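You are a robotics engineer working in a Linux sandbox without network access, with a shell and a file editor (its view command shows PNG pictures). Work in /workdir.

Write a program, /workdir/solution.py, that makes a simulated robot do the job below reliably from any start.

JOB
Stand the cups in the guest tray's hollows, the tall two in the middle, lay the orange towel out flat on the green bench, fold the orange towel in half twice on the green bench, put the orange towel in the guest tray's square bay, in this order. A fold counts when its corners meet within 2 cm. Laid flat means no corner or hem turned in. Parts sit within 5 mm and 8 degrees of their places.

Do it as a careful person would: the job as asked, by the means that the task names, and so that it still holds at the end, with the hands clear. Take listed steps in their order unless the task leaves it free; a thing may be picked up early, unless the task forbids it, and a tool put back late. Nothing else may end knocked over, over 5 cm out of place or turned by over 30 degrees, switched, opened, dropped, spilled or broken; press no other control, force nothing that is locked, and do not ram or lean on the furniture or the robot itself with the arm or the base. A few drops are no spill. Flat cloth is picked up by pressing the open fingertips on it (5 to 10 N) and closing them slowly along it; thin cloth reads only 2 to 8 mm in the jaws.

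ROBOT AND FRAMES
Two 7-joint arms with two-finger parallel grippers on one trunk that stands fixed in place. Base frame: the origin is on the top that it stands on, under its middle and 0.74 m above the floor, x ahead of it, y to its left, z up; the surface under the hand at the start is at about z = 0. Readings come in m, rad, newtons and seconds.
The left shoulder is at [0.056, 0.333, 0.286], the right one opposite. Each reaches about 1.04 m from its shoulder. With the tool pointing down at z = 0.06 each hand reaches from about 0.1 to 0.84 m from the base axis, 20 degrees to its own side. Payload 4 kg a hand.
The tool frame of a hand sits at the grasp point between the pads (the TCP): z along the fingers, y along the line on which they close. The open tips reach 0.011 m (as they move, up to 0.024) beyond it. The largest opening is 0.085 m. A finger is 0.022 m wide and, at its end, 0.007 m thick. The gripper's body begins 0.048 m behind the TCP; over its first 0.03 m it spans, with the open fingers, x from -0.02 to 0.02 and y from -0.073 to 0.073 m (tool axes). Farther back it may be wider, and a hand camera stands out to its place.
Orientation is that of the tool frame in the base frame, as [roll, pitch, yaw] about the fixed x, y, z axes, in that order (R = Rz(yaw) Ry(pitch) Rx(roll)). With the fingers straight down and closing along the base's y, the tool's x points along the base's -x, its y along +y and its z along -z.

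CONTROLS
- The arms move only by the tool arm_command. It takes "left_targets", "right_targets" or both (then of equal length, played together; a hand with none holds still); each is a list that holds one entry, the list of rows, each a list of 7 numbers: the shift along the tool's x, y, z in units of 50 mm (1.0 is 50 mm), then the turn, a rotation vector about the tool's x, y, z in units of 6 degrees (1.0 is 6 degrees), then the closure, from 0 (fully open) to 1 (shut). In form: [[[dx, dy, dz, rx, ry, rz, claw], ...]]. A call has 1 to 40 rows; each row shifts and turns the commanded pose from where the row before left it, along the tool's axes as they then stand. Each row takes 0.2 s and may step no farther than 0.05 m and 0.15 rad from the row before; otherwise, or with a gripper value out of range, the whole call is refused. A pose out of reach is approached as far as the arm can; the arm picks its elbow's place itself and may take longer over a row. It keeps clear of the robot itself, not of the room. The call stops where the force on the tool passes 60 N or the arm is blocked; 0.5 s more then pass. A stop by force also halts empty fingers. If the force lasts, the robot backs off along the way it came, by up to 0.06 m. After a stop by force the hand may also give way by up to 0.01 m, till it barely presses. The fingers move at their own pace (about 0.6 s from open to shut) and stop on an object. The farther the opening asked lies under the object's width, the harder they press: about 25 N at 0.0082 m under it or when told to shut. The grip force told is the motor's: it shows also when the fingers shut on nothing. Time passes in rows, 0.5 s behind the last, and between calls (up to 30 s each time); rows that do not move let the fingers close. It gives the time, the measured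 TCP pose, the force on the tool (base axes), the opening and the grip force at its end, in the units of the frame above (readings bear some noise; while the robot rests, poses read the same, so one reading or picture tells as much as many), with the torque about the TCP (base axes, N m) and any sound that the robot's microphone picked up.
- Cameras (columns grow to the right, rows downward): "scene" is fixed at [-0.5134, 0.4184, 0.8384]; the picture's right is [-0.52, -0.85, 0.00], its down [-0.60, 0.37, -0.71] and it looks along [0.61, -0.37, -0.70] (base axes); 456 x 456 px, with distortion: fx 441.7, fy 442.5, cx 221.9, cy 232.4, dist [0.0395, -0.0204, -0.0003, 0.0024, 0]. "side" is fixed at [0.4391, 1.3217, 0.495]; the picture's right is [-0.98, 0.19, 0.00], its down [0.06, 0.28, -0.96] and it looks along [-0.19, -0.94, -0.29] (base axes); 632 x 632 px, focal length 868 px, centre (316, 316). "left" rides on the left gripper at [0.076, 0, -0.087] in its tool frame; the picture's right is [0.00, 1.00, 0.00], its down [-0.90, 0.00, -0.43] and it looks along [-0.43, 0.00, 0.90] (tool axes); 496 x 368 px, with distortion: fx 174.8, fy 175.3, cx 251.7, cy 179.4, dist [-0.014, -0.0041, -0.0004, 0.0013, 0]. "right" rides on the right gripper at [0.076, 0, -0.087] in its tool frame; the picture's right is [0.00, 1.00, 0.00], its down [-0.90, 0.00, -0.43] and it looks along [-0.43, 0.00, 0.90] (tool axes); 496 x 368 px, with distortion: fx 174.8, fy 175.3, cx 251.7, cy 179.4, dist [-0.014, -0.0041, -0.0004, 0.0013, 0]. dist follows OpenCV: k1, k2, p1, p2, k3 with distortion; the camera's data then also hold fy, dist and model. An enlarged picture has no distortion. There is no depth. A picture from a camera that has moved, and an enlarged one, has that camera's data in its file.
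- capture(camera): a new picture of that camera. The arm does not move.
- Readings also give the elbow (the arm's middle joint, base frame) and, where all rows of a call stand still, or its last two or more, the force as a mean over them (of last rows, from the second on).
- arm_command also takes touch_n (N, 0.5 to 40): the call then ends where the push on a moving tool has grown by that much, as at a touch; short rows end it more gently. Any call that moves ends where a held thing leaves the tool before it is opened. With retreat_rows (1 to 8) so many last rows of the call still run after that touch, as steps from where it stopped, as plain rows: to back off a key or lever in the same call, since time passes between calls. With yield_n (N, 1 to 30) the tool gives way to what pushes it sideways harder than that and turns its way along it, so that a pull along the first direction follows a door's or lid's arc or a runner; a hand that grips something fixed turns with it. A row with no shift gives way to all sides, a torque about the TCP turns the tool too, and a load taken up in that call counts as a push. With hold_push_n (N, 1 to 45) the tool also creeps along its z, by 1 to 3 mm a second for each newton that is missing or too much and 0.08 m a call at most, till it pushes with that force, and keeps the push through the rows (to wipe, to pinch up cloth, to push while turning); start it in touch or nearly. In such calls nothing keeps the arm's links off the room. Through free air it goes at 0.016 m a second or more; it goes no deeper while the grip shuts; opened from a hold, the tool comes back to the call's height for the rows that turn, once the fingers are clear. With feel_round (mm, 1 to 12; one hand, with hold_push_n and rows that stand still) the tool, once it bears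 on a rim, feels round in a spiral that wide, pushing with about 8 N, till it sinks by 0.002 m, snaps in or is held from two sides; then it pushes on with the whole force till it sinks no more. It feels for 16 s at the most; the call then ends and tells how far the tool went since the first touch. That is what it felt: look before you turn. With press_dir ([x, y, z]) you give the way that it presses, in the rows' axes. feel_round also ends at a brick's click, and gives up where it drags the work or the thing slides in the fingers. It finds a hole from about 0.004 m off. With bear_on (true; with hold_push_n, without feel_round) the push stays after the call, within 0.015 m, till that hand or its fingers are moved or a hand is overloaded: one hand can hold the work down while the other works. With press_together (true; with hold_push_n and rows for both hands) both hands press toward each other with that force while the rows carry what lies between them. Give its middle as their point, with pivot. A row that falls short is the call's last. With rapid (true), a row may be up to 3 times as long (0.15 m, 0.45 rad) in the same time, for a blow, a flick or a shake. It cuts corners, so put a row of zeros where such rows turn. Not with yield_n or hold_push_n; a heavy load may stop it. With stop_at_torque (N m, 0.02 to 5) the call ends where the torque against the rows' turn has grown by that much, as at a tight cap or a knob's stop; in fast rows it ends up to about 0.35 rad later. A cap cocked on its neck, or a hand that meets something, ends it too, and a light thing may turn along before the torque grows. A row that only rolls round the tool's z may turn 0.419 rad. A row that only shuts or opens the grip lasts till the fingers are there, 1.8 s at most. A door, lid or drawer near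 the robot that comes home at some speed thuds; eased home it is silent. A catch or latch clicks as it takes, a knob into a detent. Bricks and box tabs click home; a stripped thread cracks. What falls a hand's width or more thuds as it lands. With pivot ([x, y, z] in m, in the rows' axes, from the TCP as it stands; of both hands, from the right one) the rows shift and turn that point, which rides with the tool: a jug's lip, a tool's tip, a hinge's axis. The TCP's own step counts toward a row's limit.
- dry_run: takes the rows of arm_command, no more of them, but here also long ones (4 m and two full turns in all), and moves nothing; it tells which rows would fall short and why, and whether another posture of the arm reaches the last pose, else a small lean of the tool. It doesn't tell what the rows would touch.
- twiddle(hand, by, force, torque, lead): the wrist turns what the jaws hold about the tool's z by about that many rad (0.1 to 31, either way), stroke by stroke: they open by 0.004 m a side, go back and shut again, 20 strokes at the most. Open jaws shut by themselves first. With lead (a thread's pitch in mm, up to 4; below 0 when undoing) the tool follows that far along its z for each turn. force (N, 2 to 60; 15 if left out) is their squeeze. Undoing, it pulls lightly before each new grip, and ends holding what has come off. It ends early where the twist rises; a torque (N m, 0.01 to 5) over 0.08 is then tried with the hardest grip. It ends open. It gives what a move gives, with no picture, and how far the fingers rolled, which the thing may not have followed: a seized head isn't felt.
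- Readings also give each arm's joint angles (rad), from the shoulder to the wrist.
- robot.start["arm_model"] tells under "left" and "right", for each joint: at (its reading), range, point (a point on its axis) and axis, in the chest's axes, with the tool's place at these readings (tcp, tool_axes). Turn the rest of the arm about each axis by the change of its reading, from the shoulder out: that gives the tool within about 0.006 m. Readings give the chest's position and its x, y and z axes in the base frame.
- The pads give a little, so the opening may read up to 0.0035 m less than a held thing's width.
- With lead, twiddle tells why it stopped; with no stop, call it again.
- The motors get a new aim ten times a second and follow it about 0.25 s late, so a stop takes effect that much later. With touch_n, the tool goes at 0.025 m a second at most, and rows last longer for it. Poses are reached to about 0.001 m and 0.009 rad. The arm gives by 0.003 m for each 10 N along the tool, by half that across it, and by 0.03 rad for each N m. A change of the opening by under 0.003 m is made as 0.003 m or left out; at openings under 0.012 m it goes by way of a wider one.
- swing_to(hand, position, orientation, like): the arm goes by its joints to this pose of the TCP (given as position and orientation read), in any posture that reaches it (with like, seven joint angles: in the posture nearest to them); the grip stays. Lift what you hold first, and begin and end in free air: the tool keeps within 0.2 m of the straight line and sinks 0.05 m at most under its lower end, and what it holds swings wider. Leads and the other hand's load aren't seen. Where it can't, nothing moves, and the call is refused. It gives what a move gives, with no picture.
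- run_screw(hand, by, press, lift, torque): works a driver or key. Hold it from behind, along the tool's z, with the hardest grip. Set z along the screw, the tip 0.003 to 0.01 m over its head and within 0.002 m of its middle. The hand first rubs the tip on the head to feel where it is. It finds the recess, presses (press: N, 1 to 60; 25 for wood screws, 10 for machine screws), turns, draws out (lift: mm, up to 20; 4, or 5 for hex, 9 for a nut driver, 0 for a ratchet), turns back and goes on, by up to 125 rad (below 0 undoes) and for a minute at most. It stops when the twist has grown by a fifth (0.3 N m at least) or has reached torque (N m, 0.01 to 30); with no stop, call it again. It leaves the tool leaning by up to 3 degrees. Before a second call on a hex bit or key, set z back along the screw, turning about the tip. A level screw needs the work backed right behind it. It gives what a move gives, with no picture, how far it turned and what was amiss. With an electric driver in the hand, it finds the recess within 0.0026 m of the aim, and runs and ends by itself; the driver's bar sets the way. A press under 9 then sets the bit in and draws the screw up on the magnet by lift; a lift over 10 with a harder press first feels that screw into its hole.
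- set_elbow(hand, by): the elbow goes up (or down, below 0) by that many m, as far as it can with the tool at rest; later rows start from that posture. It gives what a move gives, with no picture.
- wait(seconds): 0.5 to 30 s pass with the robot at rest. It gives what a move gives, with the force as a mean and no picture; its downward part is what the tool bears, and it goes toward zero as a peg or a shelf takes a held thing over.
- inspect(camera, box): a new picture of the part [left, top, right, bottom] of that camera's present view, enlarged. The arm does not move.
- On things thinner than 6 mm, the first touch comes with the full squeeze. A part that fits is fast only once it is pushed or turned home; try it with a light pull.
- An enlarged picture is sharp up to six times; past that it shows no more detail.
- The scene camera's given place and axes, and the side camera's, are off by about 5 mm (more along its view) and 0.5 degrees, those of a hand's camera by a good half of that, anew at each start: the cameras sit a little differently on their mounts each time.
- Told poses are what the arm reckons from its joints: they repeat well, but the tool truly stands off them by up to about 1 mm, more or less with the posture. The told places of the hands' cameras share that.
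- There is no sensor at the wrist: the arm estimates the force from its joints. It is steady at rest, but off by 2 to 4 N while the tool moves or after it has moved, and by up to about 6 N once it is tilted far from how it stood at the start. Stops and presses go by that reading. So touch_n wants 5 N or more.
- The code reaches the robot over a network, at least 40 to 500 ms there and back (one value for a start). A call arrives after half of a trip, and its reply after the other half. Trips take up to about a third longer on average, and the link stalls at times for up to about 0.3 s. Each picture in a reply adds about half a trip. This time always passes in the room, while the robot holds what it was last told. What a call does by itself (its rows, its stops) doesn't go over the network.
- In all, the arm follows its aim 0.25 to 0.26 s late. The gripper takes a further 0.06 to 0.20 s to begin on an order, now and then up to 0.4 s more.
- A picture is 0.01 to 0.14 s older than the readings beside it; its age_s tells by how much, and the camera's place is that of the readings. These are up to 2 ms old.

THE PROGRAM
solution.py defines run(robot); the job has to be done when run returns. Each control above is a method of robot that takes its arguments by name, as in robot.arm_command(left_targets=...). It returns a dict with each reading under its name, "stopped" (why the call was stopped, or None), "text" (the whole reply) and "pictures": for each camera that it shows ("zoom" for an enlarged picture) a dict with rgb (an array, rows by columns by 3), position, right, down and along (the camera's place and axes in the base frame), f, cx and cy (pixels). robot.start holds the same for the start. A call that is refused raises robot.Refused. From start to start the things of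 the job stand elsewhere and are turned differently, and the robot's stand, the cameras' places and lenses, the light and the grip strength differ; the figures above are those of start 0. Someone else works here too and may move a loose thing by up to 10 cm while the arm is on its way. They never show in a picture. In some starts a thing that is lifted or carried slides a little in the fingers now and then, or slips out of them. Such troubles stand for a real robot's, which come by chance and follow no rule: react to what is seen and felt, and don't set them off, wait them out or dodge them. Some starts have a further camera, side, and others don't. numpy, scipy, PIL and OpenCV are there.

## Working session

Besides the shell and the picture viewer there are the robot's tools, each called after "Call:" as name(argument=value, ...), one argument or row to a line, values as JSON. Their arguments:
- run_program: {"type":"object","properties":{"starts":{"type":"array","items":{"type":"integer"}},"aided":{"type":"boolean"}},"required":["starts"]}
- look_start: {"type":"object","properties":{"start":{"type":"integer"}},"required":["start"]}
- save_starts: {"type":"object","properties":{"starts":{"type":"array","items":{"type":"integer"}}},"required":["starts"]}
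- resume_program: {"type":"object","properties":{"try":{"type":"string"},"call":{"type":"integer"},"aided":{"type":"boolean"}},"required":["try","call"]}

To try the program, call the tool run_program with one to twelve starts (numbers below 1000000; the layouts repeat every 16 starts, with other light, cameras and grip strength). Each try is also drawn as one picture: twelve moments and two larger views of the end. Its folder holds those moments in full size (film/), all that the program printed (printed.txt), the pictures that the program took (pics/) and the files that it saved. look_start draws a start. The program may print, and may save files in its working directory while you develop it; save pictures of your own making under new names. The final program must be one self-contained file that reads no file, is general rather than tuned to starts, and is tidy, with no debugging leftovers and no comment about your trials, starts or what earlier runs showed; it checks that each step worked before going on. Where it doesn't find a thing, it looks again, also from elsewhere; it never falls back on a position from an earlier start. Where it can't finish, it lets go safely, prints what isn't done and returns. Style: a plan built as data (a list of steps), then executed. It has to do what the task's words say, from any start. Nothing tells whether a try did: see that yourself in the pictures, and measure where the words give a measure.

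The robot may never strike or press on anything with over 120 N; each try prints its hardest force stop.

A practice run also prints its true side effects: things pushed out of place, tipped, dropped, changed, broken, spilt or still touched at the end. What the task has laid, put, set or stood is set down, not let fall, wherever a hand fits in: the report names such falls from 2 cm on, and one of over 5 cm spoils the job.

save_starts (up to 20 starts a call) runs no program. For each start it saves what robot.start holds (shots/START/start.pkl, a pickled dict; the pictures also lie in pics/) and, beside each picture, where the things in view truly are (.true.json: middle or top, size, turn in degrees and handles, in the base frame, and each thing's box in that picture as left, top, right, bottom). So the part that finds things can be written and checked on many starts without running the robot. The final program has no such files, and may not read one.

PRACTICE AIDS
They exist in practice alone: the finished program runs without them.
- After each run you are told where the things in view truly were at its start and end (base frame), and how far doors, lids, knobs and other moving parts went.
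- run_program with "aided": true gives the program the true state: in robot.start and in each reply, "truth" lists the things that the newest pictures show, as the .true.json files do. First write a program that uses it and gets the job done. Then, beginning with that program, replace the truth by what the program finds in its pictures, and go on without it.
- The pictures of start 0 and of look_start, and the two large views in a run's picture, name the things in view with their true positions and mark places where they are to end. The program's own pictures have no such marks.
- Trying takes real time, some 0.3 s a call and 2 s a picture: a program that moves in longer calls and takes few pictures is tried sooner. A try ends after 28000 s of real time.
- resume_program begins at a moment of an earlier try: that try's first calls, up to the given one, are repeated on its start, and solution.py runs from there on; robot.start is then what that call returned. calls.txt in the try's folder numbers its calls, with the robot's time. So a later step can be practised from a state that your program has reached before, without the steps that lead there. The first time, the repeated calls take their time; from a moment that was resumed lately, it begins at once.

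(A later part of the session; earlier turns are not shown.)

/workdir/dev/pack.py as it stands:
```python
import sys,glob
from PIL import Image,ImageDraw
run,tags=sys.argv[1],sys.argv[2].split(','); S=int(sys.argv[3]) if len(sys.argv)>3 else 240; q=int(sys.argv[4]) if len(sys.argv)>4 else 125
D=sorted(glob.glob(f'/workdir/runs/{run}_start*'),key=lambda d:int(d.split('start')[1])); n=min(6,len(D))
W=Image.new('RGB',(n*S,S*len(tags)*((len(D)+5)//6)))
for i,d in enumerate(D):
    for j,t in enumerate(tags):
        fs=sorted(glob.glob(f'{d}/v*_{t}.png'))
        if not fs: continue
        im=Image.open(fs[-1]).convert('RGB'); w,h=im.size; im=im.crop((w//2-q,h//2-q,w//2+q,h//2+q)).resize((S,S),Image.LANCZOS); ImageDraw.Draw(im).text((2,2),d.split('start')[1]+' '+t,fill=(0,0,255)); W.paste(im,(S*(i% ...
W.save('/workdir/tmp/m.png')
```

```bash
cd /workdir && for k in 0 1 6 9 10; do echo "== $k"; grep -E "^(GAPS|VAR|HELD)" runs/019_start$k/log.txt | awk '/cycle 1/{exit} {print}' | tail -6; done; cat dev/slip.py; python3 dev/slip.py 019; python3 - <<'E'
import pickle
d=pickle.load(open(sorted(__import__('glob').glob('/workdir/runs/019_start0/v*_fold2.pkl'))[0],'rb'))
print(d['truth'])
E
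python3 - <<'E'
from PIL import Image,ImageDraw
import glob
ks=[0,1,6,9,10,2]; S=260; q=150
W=Image.new('RGB',(S*len(ks),2*S))
for i,k in enumerate(ks):
    for j,t in enumerate(('fold1','fold2')):
        f=sorted(glob.glob(f'/workdir/runs/019_start{k}/v*_{t}.png'))[0]
        im=Image.open(f).convert('RGB'); w,h=im.size; qq=q if j==0 else 110; im=im.crop((w//2-qq,h//2-qq,w//2+qq,h//2+qq)).resize((S,S),Image.LANCZOS); ImageDraw.Draw(im).text((2,2),f'{k} {t}',fill=(0,0,255)); W.paste(im,(S*i,S*j))
W.save('/workdir/tmp/m.png')
E
```

```text
== 0
GAPS 1 along [-480, -481, -485, -482] across [-50, 227, 226, -45] 0.51 0.014
VAR 0.069 0.005 0.005
HELD [0.0031]
GAPS hang along [-190, -244, -256, -205] across [-514, -510, -509, -514] 0.11 0.14
GAPS laid along [-139, -124, -124, -119] across [-516, -526, -532, -527] 0.23 0.04
GAPS 2 along [-139, -123, -119, -119] across [-516, -526, -530, -527] 0.25 0.036
== 1
GAPS 1 along [-482, -483, -486, -484] across [-51, 226, 225, -47] 0.52 0.015
VAR 0.08 0.005 0.005
HELD [0.0033]
GAPS hang along [-175, -226, -237, -165] across [-504, -507, -512, -504] 0.09 0.14
GAPS laid along [-97, -128, -126, -68] across [-508, -518, -525, -482] 0.22 0.052
GAPS 2 along [-100, -124, -119, -67] across [-509, -518, -525, -482] 0.26 0.026
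== 6
GAPS 1 along [-433, -433, -438, -434] across [-49, 228, 229, -46] 0.52 0.014
VAR 0.069 0.0026 0.005
HELD [0.0048]
GAPS hang along [-201, -236, -246, -205] across [-471, -461, -467, -469] 0.1 0.141
GAPS laid along [-106, -113, -110, -103] across [-474, -465, -473, -469] 0.19 0.042
GAPS 2 along [-106, -114, -111, -103] across [-474, -465, -472, -469] 0.23 0.021
== 9
GAPS 1 along [-432, -434, -436, -434] across [-142, 135, 138, -137] 0.52 0.013
VAR 0.08 0.005 0.005
HELD [0.0036]
GAPS hang along [-93, -136, -144, -102] across [-468, -461, -457, -470] 0.12 0.143
GAPS laid along [-48, -24, -28, -30] across [-468, -466, -467, -474] 0.22 0.052
GAPS 2 along [-48, -24, -27, -30] across [-468, -466, -467, -474] 0.27 0.03
== 10
GAPS 1 along [-483, -483, -485, -486] across [-48, 228, 230, -45] 0.51 0.014
VAR 0.069 0.0026 0.005
HELD [0.0032]
GAPS hang along [-181, -228, -242, -196] across [-514, -515, -512, -513] 0.12 0.139
GAPS laid along [-150, -129, -132, -117] across [-509, -521, -523, -516] 0.24 0.042
GAPS 2 along [-152, -128, -123, -117] across [-506, -519, -523, -516] 0.28 0.035
import sys,re,ast,glob,numpy as np
for run in sys.argv[1:]:
  for d in sorted(glob.glob(f'/workdir/runs/{run}_start*'),key=lambda d:int(d.split('start')[1])):
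    L=open(d+'/log.txt').read().split('\n'); C=lambda l:np.array(ast.literal_eval(re.search(r'\[\[.*\]\]',l)[0]))
    i=[k for k,l in enumerate(L) if l.startswith('TOWEL fold1')]
    if not i: continue
    A=C(L[i[0]]); nx=[l for l in L[i[0]:] if l.startswith('TOWEL pinched')]; f2=[l for l in L[i[0]:] if l.startswith('TOWEL fold2')]
    if not nx: continue
    B=C(nx[0]); ax=np.argmax(np.ptp(A[:,:2],axis=0)); o=np.argsort(A[:,ax]); o=[*sorted(o[:2],key=lambda k:A[k,2]),*sorted(o[2:],key=lambda k:A[k,2])]
    out=f"{run}_{d.split('start')[1]} {[l for l in L if l.startswith('VAR')][0][4:]} | along {np.round(1e3*(B-A)[o,ax]).astype(int)} across {np.round(1e3*(B-A)[o,1-ax]).astype(int)}"
    if f2: F=C(f2[0]); F=F-F.mean(0); out+=f" | final along {np.round(1e3*F[o,ax]).astype(int)} across {np.round(1e3*F[o,1-ax]).astype(int)}"
    print(out)
019_0 cycle 0 | along [ 30  31 -19 -28] across [ 1  1  0 -1] | final along [  2   6 -14   6] across [ 1  5 -9  2]
019_1 cycle 0 | along [ 31  30 -35 -40] across [ 1  1 -5 -6] | final along [-22 -16   2  35] across [ 10  17   1 -26]
019_2 cycle 0 | along [ 40  40 -27 -29] across [-2 -3 -2  0] | final along [  4   3 -21  15] across [ 4 -2  1 -1]
019_6 cycle 0 | along [ 38  39 -32 -35] across [2 2 1 0] | final along [-6 -3  3  6] across [-5  2  4 -1]
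019_9 cycle 0 | along [ 43  45 -25 -30] across [2 1 1 1] | final along [  8   5 -16   2] across [-3 -2 -1  5]
019_10 cycle 0 | along [ 31  31 -13 -27] across [ 2  1 -2 -7] | final along [  2   7 -22  13] across [  3   7 -10   0]
019_11 cycle 0 | along [ 28  29 -15 -27] across [  2   1   2 -10] | final along [-15 -16   0  31] across [ 12  14   2 -29]
{'name': 'orange towel', 'centre': [0.464, -0.064, 0.008], 'corners': [[0.408, -0.001, 0.025], [0.398, -0.127, 0.025], [0.516, -0.139, 0.001], [0.529, 0.01, 0.013]], 'top_z': 0.036, 'own_corners': [[0.516, -0.139, 0.001], [0.526, -0.123, 0.018], [0.53, -0.119, 0.019], [0.527, -0.119, 0.001]], 'lies_open': 0.25}
```

View /workdir/tmp/m.png

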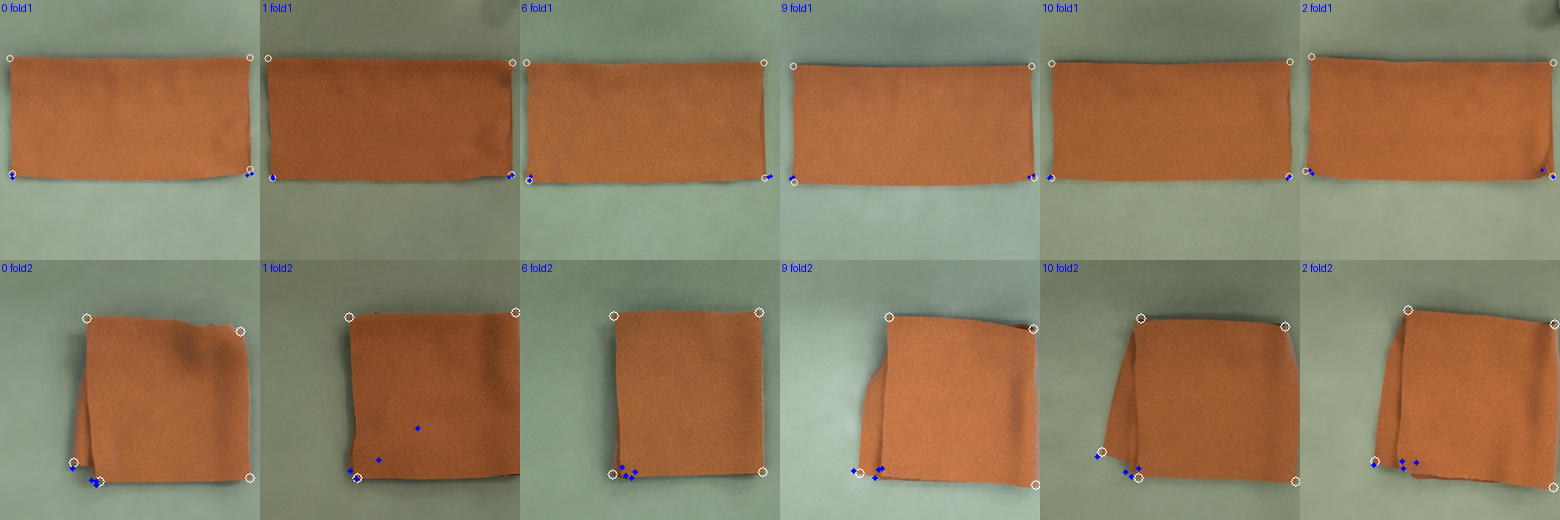

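```bash
cd /workdir && wc -l dev/e*.py && ls runs | sed 's/_start.*//' | uniq -c | tr '\n' ' '; echo; grep -n "^def " dev/e[2-9].py dev/e6lib.py dev/e1[0-5]*.py | cut -c1-170 | head -90
```

```text
   15 dev/e1.py
   59 dev/e10.py
   18 dev/e10head.py
   71 dev/e10lib.py
   18 dev/e11.py
    6 dev/e12.py
    9 dev/e13.py
    6 dev/e14.py
   30 dev/e14lib.py
    8 dev/e15.py
   32 dev/e15lib.py
   67 dev/e16.py
   13 dev/e2.py
   18 dev/e3.py
   26 dev/e4.py
   20 dev/e5.py
  107 dev/e6.py
   83 dev/e6lib.py
   39 dev/e7.py
  103 dev/e8.py
  112 dev/e9.py
  860 total
      1 002       1 003       4 004       6 005       1 006      12 007       1 008       1 009      12 010      12 011      12 012       1 013       1 014      12 015       1 016      12 017      12 018      12 019 
dev/e2.py:1:def run(robot):
dev/e3.py:1:def run(robot):
dev/e4.py:1:def run(robot):
dev/e5.py:1:def run(robot):
dev/e6.py:1:def upright(rig,h,pose):
dev/e6.py:6:def survey(rig,c,half=0.22,tag='s'):
dev/e6.py:14:def pinch(rig,G,anchor):
dev/e6.py:23:def release(rig,W,anchor,layers=1,push=0.001):
dev/e6.py:29:def spot(rig,h,o,i,n,w):
dev/e6.py:44:def assign(a,b):
dev/e6.py:46:def anchors(G):
dev/e6.py:48:def corner_grips(rig,a,b,inw,u,v,w):
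dev/e6.py:51:def spread(rig,o,V,W):
dev/e6.py:76:def arc(rig,ends,height,n=12,zend=0.032):
dev/e6.py:82:def gaps(rig,tag):
dev/e6.py:84:def run(robot):
dev/e7.py:1:def variant():
dev/e7.py:3:def lay_fold(rig,H,way,leg,w,layers,extra=0.0):
dev/e7.py:19:def main(robot):
dev/e7.py:36:def run(robot):
dev/e8.py:1:def variant():
dev/e8.py:3:def survey(rig,c,half=0.2,tag='s'):
dev/e8.py:12:def spots(o,i,n):
dev/e8.py:23:def spread(rig,o,W):
dev/e8.py:49:def gaps(rig,tag,way):
dev/e8.py:51:def lay_over(rig,G,stays,way,end,leg,layers,tilt,zrel,floor=0.0,clear=0.0):
dev/e8.py:72:def main(robot):
dev/e8.py:100:def run(robot):
dev/e9.py:1:def variant():
dev/e9.py:3:def survey(rig,c,half=0.2,tag='s'):
dev/e9.py:12:def spots(o,i,n):
dev/e9.py:23:def spread(rig,o,W):
dev/e9.py:49:def gaps(rig,tag,way):
dev/e9.py:51:def lay_over(rig,G,stays,way,end,leg,layers,tilt,zrel,floor=0.0,clear=0.0):
dev/e9.py:66:def iron(rig,corner,inw):
dev/e9.py:74:def main(robot):
dev/e9.py:109:def run(robot):
dev/e6lib.py:1:def upright(rig,h,pose):
dev/e6lib.py:6:def survey(rig,c,half=0.22,tag='s'):
dev/e6lib.py:14:def pinch(rig,G,anchor):
dev/e6lib.py:23:def release(rig,W,anchor,layers=1,push=0.001):
dev/e6lib.py:29:def spot(rig,h,o,i,n,w):
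dev/e6lib.py:44:def assign(a,b):
dev/e6lib.py:46:def anchors(G):
dev/e6lib.py:48:def corner_grips(rig,a,b,inw,u,v,w):
dev/e6lib.py:51:def spread(rig,o,V,W):
dev/e6lib.py:76:def arc(rig,ends,height,n=12,zend=0.032):
dev/e6lib.py:82:def gaps(rig,tag):
dev/e10.py:1:def gaps(rig,tag,way):
dev/e10.py:3:def lay_over(rig,G,way,end,leg,layers,tilt,zrel,drag=0.015):
dev/e10.py:21:def sorted_quad(Q,way):
dev/e10.py:24:def fold1(rig,Q,W):
dev/e10.py:28:def fold2(rig,Q,W,w2,tilt,zrel,inset=0.017):
dev/e10.py:32:def carry(rig,Q,bay,w,t):
dev/e10.py:42:def main(robot):
dev/e10.py:56:def run(robot):
dev/e10head.py:1:def variant():
dev/e10head.py:3:def survey(rig,c,half=0.2,tag='s'):
dev/e10head.py:12:def spread_pass(rig,o,W):
dev/e10lib.py:1:def gaps(rig,tag,way):
dev/e10lib.py:3:def lay_over(rig,G,way,end,leg,layers,tilt,zrel,drag=0.015):
dev/e10lib.py:21:def sorted_quad(Q,way):
dev/e10lib.py:24:def fold1(rig,Q,W):
dev/e10lib.py:28:def fold2(rig,Q,W,w2,tilt,zrel,inset=0.017,lean=-0.07):
dev/e10lib.py:32:def carry(rig,Q,bay,w,t):
dev/e10lib.py:43:def judge(rig,o): note('AREA',o.area,o.sides,o.lacks,true_towel(rig)['lies_open'])
dev/e10lib.py:44:def flatten(rig,o,W,N=9):
dev/e10lib.py:52:def run_no(): return int(os.getcwd().split('/')[-1].split('_')[0])
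dev/e10lib.py:53:def begin(robot):
dev/e10lib.py:57:def run(robot):
dev/e10lib.py:62:def peek(rig,tag,c,half=0.13,cams=('side','scene')):
dev/e11.py:1:def stretch(rig,a,b,by):
dev/e11.py:9:def main(robot):
dev/e12.py:1:def main(robot):
dev/e13.py:1:def main(robot):
dev/e14.py:1:def main(robot):
dev/e14lib.py:1:def let_fall(rig,hands,way,wipe,o=0.03):
dev/e14lib.py:5:def lay_over(rig,G,way,end,layers,zrel,wipe):
dev/e14lib.py:15:def fold1(rig,Q,W):
dev/e14lib.py:19:def fold2(rig,Q,W,w2,wipe,toward_spine=0.005):
dev/e14lib.py:22:def carry(rig,Q,bay,depth,wipe=0.02):
dev/e15.py:1:def main(robot):
dev/e15lib.py:2:def spread_pass(rig,o,W,other=False):
dev/e15lib.py:11:def fold1(rig,Q,W,shift):
dev/e15lib.py:15:def fold2(rig,Q,W,w2,wipe=0.035,inset=0.018,shift=0.0):
dev/e15lib.py:19:def lay_over(rig,G,way,end,layers,zrel,wipe,tilt=0.0):
dev/e15lib.py:29:def fold2(rig,Q,W,w2,wipe=0.035,inset=0.018,shift=0.0):
```

```bash
cd /workdir && sed -n 74,107p dev/e6.py; sed -n 51,99p dev/e8.py; sed -n 62,71p dev/e10lib.py; which gcc cc g++ clang tcc; python3 -c "import mujoco" ; python3 -c "import numba"; nproc
```

```text
    rig.move({h:[s[h] for s in S] for h in HANDS},step=0.025); show(rig,'laid')
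    release(rig,{h:G[h].opening for h in G},anchors(rig.pose))
def arc(rig,ends,height,n=12,zend=0.032):
    ways={}
    for h,e in ends.items():
        s=rig.pose[h]; e=s.but(xy=e,z=zend,lean=0.0)
        ways[h]=[s.blend(e,(1-np.cos(t))/2).shifted(up=height*np.sin(t)) for t in np.linspace(0,np.pi,n+1)[1:]]
    rig.move(ways,step=0.025)
def gaps(rig,tag):
    C=np.array(true_towel(rig)['own_corners']); note('GAPS',tag,[round(dist(C[i],C[j]),3) for i in range(4) for j in range(i)])
def run(robot):
    rig=Rig(robot); K=int(os.getcwd().split('start')[-1].split('/')[0]) if 'start' in os.getcwd() else int(rig.measured('left')[0][0]*1e4)
    V=[(0.020,0.010,0.030),(0.014,0.010,0.036),(0.026,0.012,0.036),(0.022,0.004,0.034)][K%4]; note('VAR',K,V,os.getcwd())
    tray=[t for t in robot.start['truth'] if t['name']=='guest tray'][0]['centre']
    W=np.array([0.43,min(0.0,tray[1]-0.33)])
    o=survey(rig,np.array(true_towel(rig)['centre'][:2]),0.16)
    for k in range(3):
        spread(rig,o,V,W); o=survey(rig,W); note('AREA',o.area,fit_quad(o))
        if k>=1 and o.area>0.073: break
    else: return
    Q=fit_quad(o); k=np.argmin([(Q[i]+Q[(i+1)%4])[0] for i in range(4)]); a,b,c,d=np.roll(Q,-k,0)
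    inw=leftward(unit(b-a)); G,n=corner_grips(rig,a,b,inw,*V); A=anchors(G)
    if not all(pinch(rig,G,A).values()): return
    far={h:(d-a if dist(G[h].xy,a)<dist(G[h].xy,b) else c-b) for h in HANDS}
    arc(rig,{h:rig.pose[h].xy+far[h]-2*V[1]*inw for h in HANDS},0.08); show(rig,'folded')
    release(rig,{h:V[2] for h in HANDS},A,2); o=survey(rig,W+[0.07,0],0.18,'fold1'); gaps(rig,'1')
    Q=fit_quad(o); k=np.argmin([(Q[i]+Q[(i+1)%4])[1] for i in range(4)]); a,b,c,d=np.roll(Q,-k,0); inw=leftward(unit(b-a))
    mode=(K//4)%3; note('MODE',mode)
    if mode==0: v=0.010; g=Pose((a+b)/2+v*inw,0.024,bearing(inw)-np.pi,0,0.04); A=0*inw; back=2*v
    if mode==1: v=0.010; g=Pose((a+b)/2+v*inw,0.024,bearing(inw)-np.pi/2,0,0.036); A=inw; back=0.028+0.008
    if mode==2: v=0.010; g=Pose((a+b)/2+v*inw,0.024,bearing(inw)-np.pi,0,0.06); A=0*inw; back=2*v
    if not pinch(rig,{'right':g},{'right':A})['right']: return
    arc(rig,{'right':rig.pose['right'].xy+(c+d-a-b)/2-back*inw},0.08,zend=0.034); show(rig,'folded2')
    release(rig,{'right':g.opening},{'right':-A},4); o=survey(rig,W+[0.07,0.07],0.13,'fold2'); gaps(rig,'2')
def lay_over(rig,G,stays,way,end,leg,layers,tilt,zrel,floor=0.0,clear=0.0):
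    """end: where the middle of the grips ends."""
    mid=np.mean([g.xy+stays[h]*g.opening/2 for h,g in G.items()],axis=0); ways={}
    for h,g in G.items():
        top=leg-g.opening/2; e=g.but(xy=g.xy+stays[h]*g.opening/2-mid+end,opening=0.0); roll=-tilt*np.sign(way@leftward(toward(g.heading)))
        run=top+0.015
        ways[h]=rig.fit(h,[g,g.shifted(stays[h]*g.opening/2).but(z=top+0.015+clear,opening=0.0),e.shifted(-way*run).but(z=top+0.015+clear+floor),e.shifted(-way*(run-0.02)).but(z=top+floor),e.shifted(-way*(run-0.05)).but(z=top-0.022+floor,roll=roll/2),
                 e.shifted(-way*0.02).but(z=zrel+0.012+floor,roll=roll),e.but(z=zrel+floor,roll=roll)])
    if len(pinch(rig,together(ways,0),stays,layers))<len(G): note('MISSED')
    rig.move({h:w[1:3] for h,w in ways.items()},step=0.02); gaps(rig,'hang',way)
    rig.move({h:w[3:6] for h,w in ways.items()},step=0.02); gaps(rig,'near',way)
    rig.move({h:w[6:] for h,w in ways.items()},step=0.02); gaps(rig,'laid',way)
    rig.call('capture',camera='left')
    o=0.026; up=np.sin(tilt)*o/2
    E={h:rig.pose[h].shifted(way*0.004,up).but(opening=o) for h in G}
    rig.move({h:[rig.pose[h].blend(E[h],0.5),E[h],E[h],E[h]] for h in G}); gaps(rig,'opened',way)
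    zw=floor+2*layers*LAYER+0.004+up
    rig.move({h:[E[h].shifted(way*0.025).but(z=zw if floor==0 else max(zw,E[h].z)),E[h].shifted(way*(0.05 if floor==0 else 0.03)).but(z=zw if floor==0 else 0.03),E[h].shifted(way*0.05).but(z=0.05),E[h].shifted(way*0.05).but(z=0.1,roll=0.0)] for h in G},step=0.012); gaps(rig,'wiped',way)
class T:
    def covers(self,grid,m): return np.all(np.abs(grid-self.c)<np.array([0.132,0.122])+m,axis=-1)
TRAY=T()
def main(robot):
    rig=Rig(robot); K=variant(); rig.unwind()
    tray=np.array([t for t in robot.start['truth'] if t['name']=='guest tray'][0]['centre'][:2]); TRAY.c=tray
    W=np.array([0.44,min(0.0,tray[1]-0.31)])
    o=survey(rig,np.array(true_towel(rig)['centre'][:2]),0.16)
    for k in range(4):
        spread(rig,o,W); o=survey(rig,W); Q=fit_quad(o); L=np.linalg.norm(Q-np.roll(Q,1,0),axis=1); note('AREA',o.area,L)
        if k>=1 and o.area>0.0705 and L.min()>0.262: break
    else: return
    tilt,zrel=[(0,0.006),(0,0.018),(0.55,0.006),(0.55,0.014)][K%4]; mode=(K//4)%3; note('VAR',K,tilt,zrel,mode)
    C=np.array(true_towel(rig)['own_corners'])[:,:2]; Q=np.array([C[np.argmin(np.linalg.norm(C-q,axis=1))] for q in Q])
    k=np.argmin([(Q[i]+Q[(i+1)%4])[0] for i in range(4)]); a,b,c,d=np.roll(Q,-k,0)
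    m={'left':(a+d)/2,'right':(b+c)/2}; e=unit(m['left']-m['right']); way=-leftward(e); zero={h:np.zeros(2) for h in HANDS}
    G={h:Pose(m[h]-SIDE[h]*e*0.02,0.0,bearing(SIDE[h]*e),0.036) for h in HANDS}
    lay_over(rig,G,zero,way,W+way*0.06,0.137,1,tilt,zrel); o=survey(rig,W,0.18,'fold1'); gaps(rig,'1',way)
    Q=fit_quad(o); note('QUAD',Q); k=np.argmin([(Q[i]+Q[(i+1)%4])[0] for i in range(4)]); a,b,c,d=np.roll(Q,-k,0)
    m1,m2=(a+b)/2,(c+d)/2; e=unit(m2-m1); way=leftward(e)
    if mode<2: G={'left':Pose((m1+m2)/2,0.0,bearing(e),[0.06,0.08][mode])}
    else: G={'right':Pose(m1+e*0.018,0.0,bearing(e),0.055,-0.15),'left':Pose(m2-e*0.018,0.0,bearing(-e),0.055,-0.15)}
    if mode==2: rig.fit=lambda h,way:[p.but(heading=p.heading+(2*np.pi if p.heading<-2 else 0)) for p in way]
    lay_over(rig,G,zero,way,W+way*0.05,0.137,2,tilt,zrel+0.002); rig.__dict__.pop('fit',None); o=survey(rig,W,0.14,'fold2'); gaps(rig,'2',way)
    Q=fit_quad(o); note('QUAD',Q); k=np.argmax([(Q[i]+Q[(i+1)%4])[1] for i in range(4)]); a,b,c,d=np.roll(Q,-k,0); inw=leftward(unit(b-a)); way=-inw
    t=K%3; bay=tray+[0.032,0]; note('TRANSPORT',t)
    if t==0: G=Pose((a+b)/2+inw*0.012,0.0,bearing(a-b)+np.pi,0.044); st=inw; leg=0.137+0.01
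    if t==1: G=Pose((a+b)/2+inw*0.02,0.0,bearing(a-b)+np.pi,0.064); st=inw; leg=0.137+0.0
    if t==2: G=Pose((a+b)/2+inw*0.034,0.0,bearing(a-b)+np.pi,0.05); st=inw; leg=0.137-0.03
    lay_over(rig,{'left':G},{'left':st},way,bay+way*0.05,leg,4,tilt,zrel+0.002,0.006,0.02); rig.park('left'); gaps(rig,'bay',way); note('BAY',bay,true_towel(rig))
    rig.travel({'left':rig.fit('left',[Pose(bay,0.25,0.7)])[0]}); save_view('bay',TopView(rig.close_up(square(bay,0.14,0)),bay,0.16,0.008),(),rig)
def peek(rig,tag,c,half=0.13,cams=('side','scene')):
    for cam in cams:
        if cam not in CAMS: CAMS[cam]=Picture(pickle.load(open(f'/workdir/shots/{variant()}/start.pkl','rb'))['pictures'][cam])
        P=CAMS[cam]; c=np.array(c,float); u=P.project(c); r=half*P.focal[0]/((c-P.position)@P.axes[:,2]); n=P.rgb.shape[0]
        box=[int(np.clip(v,0,n)) for v in (u[0]-r,u[1]-0.75*r,u[0]+r,u[1]+0.75*r)]
        d=rig.robot.inspect(camera=cam,box=box)['pictures']['zoom']; im=cv2.resize(np.asarray(d['rgb'])[...,::-1],(400,300),interpolation=cv2.INTER_AREA); t=true_towel(rig)
        if t:
            for i,p in enumerate(Picture(d).project(np.array(t['own_corners']))*[400/d['rgb'].shape[1],300/d['rgb'].shape[0]]): cv2.putText(im,str(i),(int(p[0])-3,int(p[1])+3),0,0.35,(255,0,0),1)
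        cv2.imwrite(f'p{cam}_{SHOTS[0]:02d}_{tag}.png',im)
    SHOTS[0]+=1
2which: no gcc in (/usr/local/sbin:/usr/local/bin:/usr/sbin:/usr/bin:/sbin:/bin)
which: no cc in (/usr/local/sbin:/usr/local/bin:/usr/sbin:/usr/bin:/sbin:/bin)
which: no g++ in (/usr/local/sbin:/usr/local/bin:/usr/sbin:/usr/bin:/sbin:/bin)
which: no clang in (/usr/local/sbin:/usr/local/bin:/usr/sbin:/usr/bin:/sbin:/bin)
which: no tcc in (/usr/local/sbin:/usr/local/bin:/usr/sbin:/usr/bin:/sbin:/bin)
Traceback (most recent call last):
  File "<string>", line 1, in <module>
    import numba
ModuleNotFoundError: No module named 'numba'
```

```bash
cd /workdir && ls runs/019_start0 runs/019_start0/film | head -70; grep -n "" runs/019_start0/calls.txt | sed -n 50,80p | cut -c1-160
```

```text
runs/019_start0:
calls.txt
film
film.png
log.txt
pics
printed.txt
solution.py
v01_s.pkl
v01_s.png
v02_plan.pkl
v02_plan.png
v03_s.pkl
v03_s.png
v04_plan.pkl
v04_plan.png
v05_s.pkl
v05_s.png
v06_plan.pkl
v06_plan.png
v07_s.pkl
v07_s.png
v08_plan.pkl
v08_plan.png
v09_s.pkl
v09_s.png
v10_fold1.pkl
v10_fold1.png
v11_fold2.pkl
v11_fold2.png
v12_plan.pkl
v12_plan.png
v13_s.pkl
v13_s.png
v14_plan.pkl
v14_plan.png
v15_s.pkl
v15_s.png
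v16_plan.pkl
v16_plan.png
v17_s.pkl
v17_s.png
v18_plan.pkl
v18_plan.png
v19_s.pkl
v19_s.png
v20_plan.pkl
v20_plan.png
v21_s.pkl
v21_s.png
v22_plan.pkl
v22_plan.png
v23_s.pkl
v23_s.png
v24_plan.pkl
v24_plan.png
v25_s.pkl
v25_s.png
v26_s.pkl
v26_s.png
v27_s.pkl
v27_s.png
v28_fold1.pkl
v28_fold1.png
v29_fold1.pkl
v29_fold1.png
v30_fold2.pkl
v30_fold2.png
v31_bay.pkl
v31_bay.png
50:50 165.6 s arm_command
51:51 166.0 s inspect
52:52 169.6 s arm_command
53:53 171.3 s arm_command
54:54 178.8 s arm_command
55:55 181.3 s arm_command
56:56 185.0 s arm_command
57:57 188.4 s arm_command
58:58 191.3 s arm_command
59:59 191.7 s inspect
60:60 196.6 s arm_command
61:61 200.4 s arm_command
62:62 202.3 s arm_command
63:63 206.0 s arm_command
64:64 215.1 s arm_command
65:65 218.5 s arm_command
66:66 222.4 s arm_command
67:67 227.1 s arm_command
68:68 227.5 s inspect
69:69 229.8 s arm_command
70:70 230.1 s inspect
71:71 236.4 s arm_command
72:72 239.5 s arm_command
73:73 241.4 s arm_command
74:74 244.2 s arm_command
75:75 248.2 s arm_command
76:76 251.1 s arm_command
77:77 256.4 s arm_command
78:78 259.4 s arm_command
79:79 262.5 s arm_command
80:80 265.4 s arm_command
```

```bash
cd /workdir && cat dev/e15.py; sed -n 19,32p dev/e15lib.py; python3 dev/slip.py 015 017 018; python3 dev/sum9.py 018 | grep -o "VAR.*" ; python3 dev/pack.py 018 fold2 240 120
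```

```text
def main(robot):
    rig,tray,W=begin(robot); K=variant(); rig.unwind()
    o=flatten(rig,survey(rig,np.array(true_towel(rig)['centre'][:2]),0.16),W)
    w2=[0.036,0.05,0.07][K%3]; third=(K//3)%2; shift=[0,0.004][(K//6)%2]; note('VAR',K,w2,third,shift)
    if third:
        spread_pass(rig,o,W,True); o=survey(rig,W); judge(rig,o); o=flatten(rig,o,W)
    Q=o.quad; C=np.array(true_towel(rig)['own_corners'])[:,:2]; off=C.mean(0)-Q.mean(0); note('OFF',off)
    o=fold1(rig,Q+off,W,shift); o=fold2(rig,o.quad+off,W,w2); note('QUAD',o.quad); carry(rig,o.quad+off,tray+[0.032,0],0.035)
def lay_over(rig,G,way,end,layers,zrel,wipe,tilt=0.0):
    mid=np.mean([g.xy for g in G.values()],axis=0); ways={}
    for h,g in G.items():
        top=0.137-g.opening/2; e=g.but(xy=g.xy-mid+end,opening=0.0); roll=-tilt*np.sign(way@leftward(toward(g.heading)))
        ways[h]=[g,g.but(z=0.08,opening=0.0).blend(e.shifted(-way*0.2).but(z=0.08),0.3)]+[e.shifted(-way*s).but(z=z,roll=roll*s/0.2) for s,z in ((0.2,top+0.012),(0.17,top-0.004),(0.12,top-0.018),(0.06,0.45*top),(0.02,zrel+0.008),(0,zrel))]
    ways={h:min((p for c,p in rig.fits(h,w) if abs(wrap(p[0].heading-w[0].heading))<1),key=lambda p:abs(rig.wrist_turn(h,p[0])-np.pi)) for h,w in ways.items()}; note('GAP',rig.gap(ways))
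    pinch(rig,together(ways,0),{h:np.zeros(2) for h in G},layers)
    rig.move({h:w[1:3] for h,w in ways.items()},step=0.025); gaps(rig,'hang',way)
    rig.move({h:w[3:] for h,w in ways.items()},step=0.02); gaps(rig,'laid',way)
    let_fall(rig,G,way,wipe)
def fold2(rig,Q,W,w2,wipe=0.035,inset=0.018,shift=0.0):
    a,b,c,d=sorted_quad(Q,X); m={'right':(a+b)/2,'left':(c+d)/2}; e=unit(m['left']-m['right']); way=leftward(e)
    G={h:Pose(m[h]-SIDE[h]*e*inset-way*shift,0.0,bearing(-SIDE[h]*e),w2,-0.1) for h in HANDS}
    lay_over(rig,G,way,W+[0.02,0.1],2,0.014,wipe,0.15); o=survey(rig,W+[0.02,0.03],0.14,'fold2'); gaps(rig,'2',way); return o
015_1 1 0.06 0 0.014 0.085 0 | along [ 23  24 -26 -28] across [ 4  7  8 11] | final along [-7 -8 -1 15] across [  1 -14  11   1]
015_2 2 0.045 0.6 0.012 0.085 0 | along [ 30  29 -18 -20] across [-14  -8  -2  -1]
015_3 3 0.06 0.6 0.014 0.085 0 | along [ 28  27 -23 -27] across [-2  2 42 36]
015_4 4 0.045 0 0.012 0.065 0 | along [ 21  27 -18 -22] across [ 4  3 -2 -2] | final along [ -2 -20  12  11] across [  9 -14   5   0]
015_5 5 0.06 0 0.014 0.065 0 | along [ 24  25 -35 -36] across [10 15  2  2] | final along [-11  -3  -2  16] across [ 21  -4   0 -16]
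015_6 6 0.045 0.6 0.012 0.065 0 | along [ 24  28 -18 -20] across [-7 -5 -1  0]
015_7 7 0.06 0.6 0.014 0.065 0 | along [ 26  22 -18 -22] across [ 7  7 16 16]
015_8 8 0.045 0 0.012 0.085 1 | along [ 24  24 -19 -20] across [6 9 0 2] | final along [-17  -8   2  22] across [ 24 -21  14 -17]
015_9 9 0.06 0 0.014 0.085 1 | along [ 27  27 -24 -25] across [ 2  7 16 13] | final along [-10 -15   2  22] across [ 11 -23  20  -8]
015_10 10 0.045 0.6 0.012 0.085 1 | along [ 16  15 -17 -21] across [4 8 2 0]
015_11 11 0.06 0.6 0.014 0.085 1 | along [ 23  26 -20 -26] across [ 5  6 11  8] | final along [ -6 -12  10   8] across [  4 -12   8   1]
017_0 0 0.055 0.035 0.03 | along [ 16  22 -27 -28] across [-1 -1 -2 -1] | final along [-30  18  -4  16] across [ 21 -20  12 -12]
017_1 1 0.075 0.035 0.03 | along [ 22  29 -31 -31] across [ 5  6 -2 -2] | final along [-10  -1   0  10] across [ 3 -3  6 -7]
017_2 2 0.055 0.0 0.03 | along [ 12  17 -21 -25] across [2 2 1 0] | final along [-48   3  16  30] across [ 22 -13  28 -38]
017_3 3 0.075 0.0 0.03 | along [ 35  38 -31 -32] across [8 8 0 1] | final along [-5 -6  2 10] across [  9   3   2 -13]
017_4 4 0.055 0.035 0.04 | along [ 11  17 -26 -28] across [2 1 2 2] | final along [-19 -13  12  22] across [ 16   9  -5 -18]
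017_5 5 0.075 0.035 0.04 | along [ 36  43 -29 -31] across [ 3  7 -2 -2] | final along [-7  2 -1  7] across [  7   1   5 -12]
017_6 6 0.055 0.0 0.04 | along [ 14  18 -24 -26] across [10 13  1  1] | final along [-9  2  3  3] across [  3  -1  17 -19]
017_7 7 0.075 0.0 0.04 | along [ 27  29 -30 -34] across [4 4 5 3] | final along [-48  11  15  24] across [ 27 -31  27 -25]
017_8 8 0.055 0.035 0.05 | along [ 42  42 -31 -33] across [-15 -12  -4  -4] | final along [-3 -6 -2 10] across [-6 -1 13 -7]
017_9 9 0.075 0.035 0.05 | along [ 45  45 -28 -30] across [ 2  3  0 -1] | final along [-1  2 -4  4] across [ 5 -4  7 -8]
017_10 10 0.055 0.0 0.05 | along [ 25  26 -29 -29] across [1 1 0 0] | final along [-11  -9   9  13] across [ 6  4 -2 -8]
017_11 11 0.075 0.0 0.05 | along [ 19  25 -26 -30] across [ 7  5 -5  0] | final along [-21 -10  27   4] across [ -1  -9  26 -15]
018_1 1 0.05 0 0 | along [ 18  20 -23 -32] across [ -6 -10  10  10] | final along [-12  -3 -11  27] across [ -7 -17  11  13]
018_2 2 0.07 0 0 | along [ 37  38 -34 -40] across [4 1 7 6] | final along [-8 -6 -4 17] across [-8 -8  5 12]
018_5 5 0.07 1 0 | along [ 34  34 -27 -32] across [ 2  3 -1  0] | final along [-15  -1   0  15] across [ 14  -3   2 -13]
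018_6 6 0.036 0 0.004 | along [ 22  23 -13 -12] across [  9   7  -9 -12] | final along [  6   8 -19   4] across [ 13  16  -8 -22]
018_7 7 0.05 0 0.004 | along [ 18  22 -15 -21] across [ 0 -2 -1 -1] | final along [-38  -8  19  28] across [-25  25 -18  17]
018_8 8 0.07 0 0.004 | along [ 31  35 -30 -48] across [-3 -3 -3  5] | final along [-15  -6   9  14] across [ -2   6 -17  13]
018_9 9 0.036 1 0.004 | along [  9  17 -13 -18] across [ 7 -4 10  6] | final along [-17  -1  10   8] across [ 13 -10  17 -19]
018_10 10 0.05 1 0.004 | along [ 23  23 -18 -19] across [8 8 1 3] | final along [-9  7  2  1] across [ 12 -19  16 -11]
018_11 11 0.07 1 0.004 | along [ 30  30 -24 -32] across [ 6  6  2 -4] | final along [-15   2   3   9] across [ 8 -3 -3 -3]
VAR 0 0.036 0 0 !!AttributeError: 'NoneType' object has no attribute 'quad' ::   t 281.9 arm | l [0.4503,-0.0898,0.3412] F[-0.3,-0.9,-1.4] w0.0846 g0.1 ez0.61 q[0.8,0.7,-0.0,0.8,0.0,1.7,2.3] | r [0.3796,-0.4808,0.2316] F[-0.9,-1.4,0.1] w0.085 g0.0 ez0.70 q[-0.8,0.2,-0.4,1.9,0.1,1.1,2.8]  
VAR 1 0.05 0 0 H2.2/2.2 hang=17 laid=8 opened=9 1=9(z18) H5.9/1.9 hang=54 laid=45 opened=45 2=43(z25) H4.1 pinched=45 hang=45 laid=48 opened=50 bay=50(z33) BAY [-0.011, 0.001]
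VAR 2 0.07 0 0 H2.4/2.0 hang=34 laid=9 opened=8 1=8(z16) H5.2/4.1 hang=47 laid=33 opened=33 2=33(z23) H2.8 pinched=32 hang=31 laid=24 opened=25 bay=25(z34) BAY [-0.005, 0.002]
VAR 4 0.05 1 0 H2.4/2.4 A668(L233,c5,0.88) H3.2/2.9 A672(L238,c5,0.89) iron A671(L241,c4,0.89) iron A666(L240,c4,0.89) H2.4/4.0 A659(L229,c24,0.87) H3.6/6.0 A652(L224,c27,0.86) H4.3/6.5 A649(L226,c28,0.85) H2.4/2.4 A64(L227,c9,0.85) H2.4/2.4 A635(L227,c27,0.84) H0.0/3.2 A627(L214,c22,0.83) !!AttributeError: 'NoneType' object has no attribute 'quad' ::   t 313.2 arm | l [0.4506,-0.0899,0.3411] F[0.2,0.2,1.0] w0.0852 g0.1 ez0.61 q[0.7,0.7,-0.4,0.8,0.3,1.7,2.2] | r [0.3802,-0.4803,0.2315] F[0.3,-1.3,0.3] w0.0852 g0.0 ez0.70 q[-0.7,0.2,-0.3,1.9,0.1,1.1,2.7]  
VAR 5 0.07 1 0 H2.3/2.3 A733(L264,c8,0.97) H2.3/2.3 hang=18 laid=12 opened=12 1=12(z16) H3.2/3.6 hang=35 laid=41 opened=40 2=40(z27) H8.0 pinched=40 hang=40 laid=41 opened=42 bay=58(z41) BAY [0.0, -0.008]
VAR 6 0.036 0 0.004 H2.4/2.4 hang=21 laid=5 opened=5 1=5(z13) H6.5/2.0 hang=65 laid=39 opened=39 2=38(z24) H4.1 pinched=47 hang=47 laid=51 opened=50 bay=50(z32) BAY [0.002, 0.007]
VAR 7 0.05 0 0.004 H2.4/2.4 hang=25 laid=7 opened=6 1=6(z15) H10.0/8.8 hang=87 laid=78 opened=79 2=78(z31) H2.4 pinched=80 hang=79 laid=78 opened=78 bay=78(z33) BAY [-0.008, -0.023]
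VAR 8 0.07 0 0.004 H2.3/2.3 hang=28 laid=4 opened=4 1=4(z15) H3.9/3.9 hang=36 laid=32 opened=32 2=32(z23) H3.1 pinched=35 hang=35 laid=28 opened=27 bay=27(z36) BAY [-0.005, 0.001]
VAR 9 0.036 1 0.004 H2.3/2.3 A734(L259,c7,0.97) iron A743(L262,c7,0.98) iron A744(L264,c5,0.99) H2.3/2.0 hang=9 laid=20 opened=19 1=17(z18) H4.0/2.3 hang=51 laid=42 opened=41 2=41(z27) H2.6 pinched=40 hang=44 laid=46 opened=45 bay=45(z35) BAY [0.019, -0.003]
VAR 10 0.05 1 0.004 H2.5/2.5 A733(L258,c6,0.96) iron A741(L266,c6,0.98) H2.5/2.5 hang=19 laid=6 opened=6 1=6(z14) H4.0/10.7 hang=50 laid=36 opened=36 2=36(z32) H3.5 pinched=40 hang=49 laid=49 opened=50 bay=50(z42) BAY [-0.001, -0.001]
VAR 11 0.07 1 0.004 H2.0/2.3 A761(L260,c15,1.0) iron A759(L268,c7,0.98) H2.0/2.3 hang=10 laid=16 opened=16 1=16(z16) H4.8/4.4 hang=26 laid=30 opened=30 2=26(z21) H3.6 pinched=25 hang=25 laid=22 opened=24 bay=24(z29) BAY [0.001, -0.005]
```

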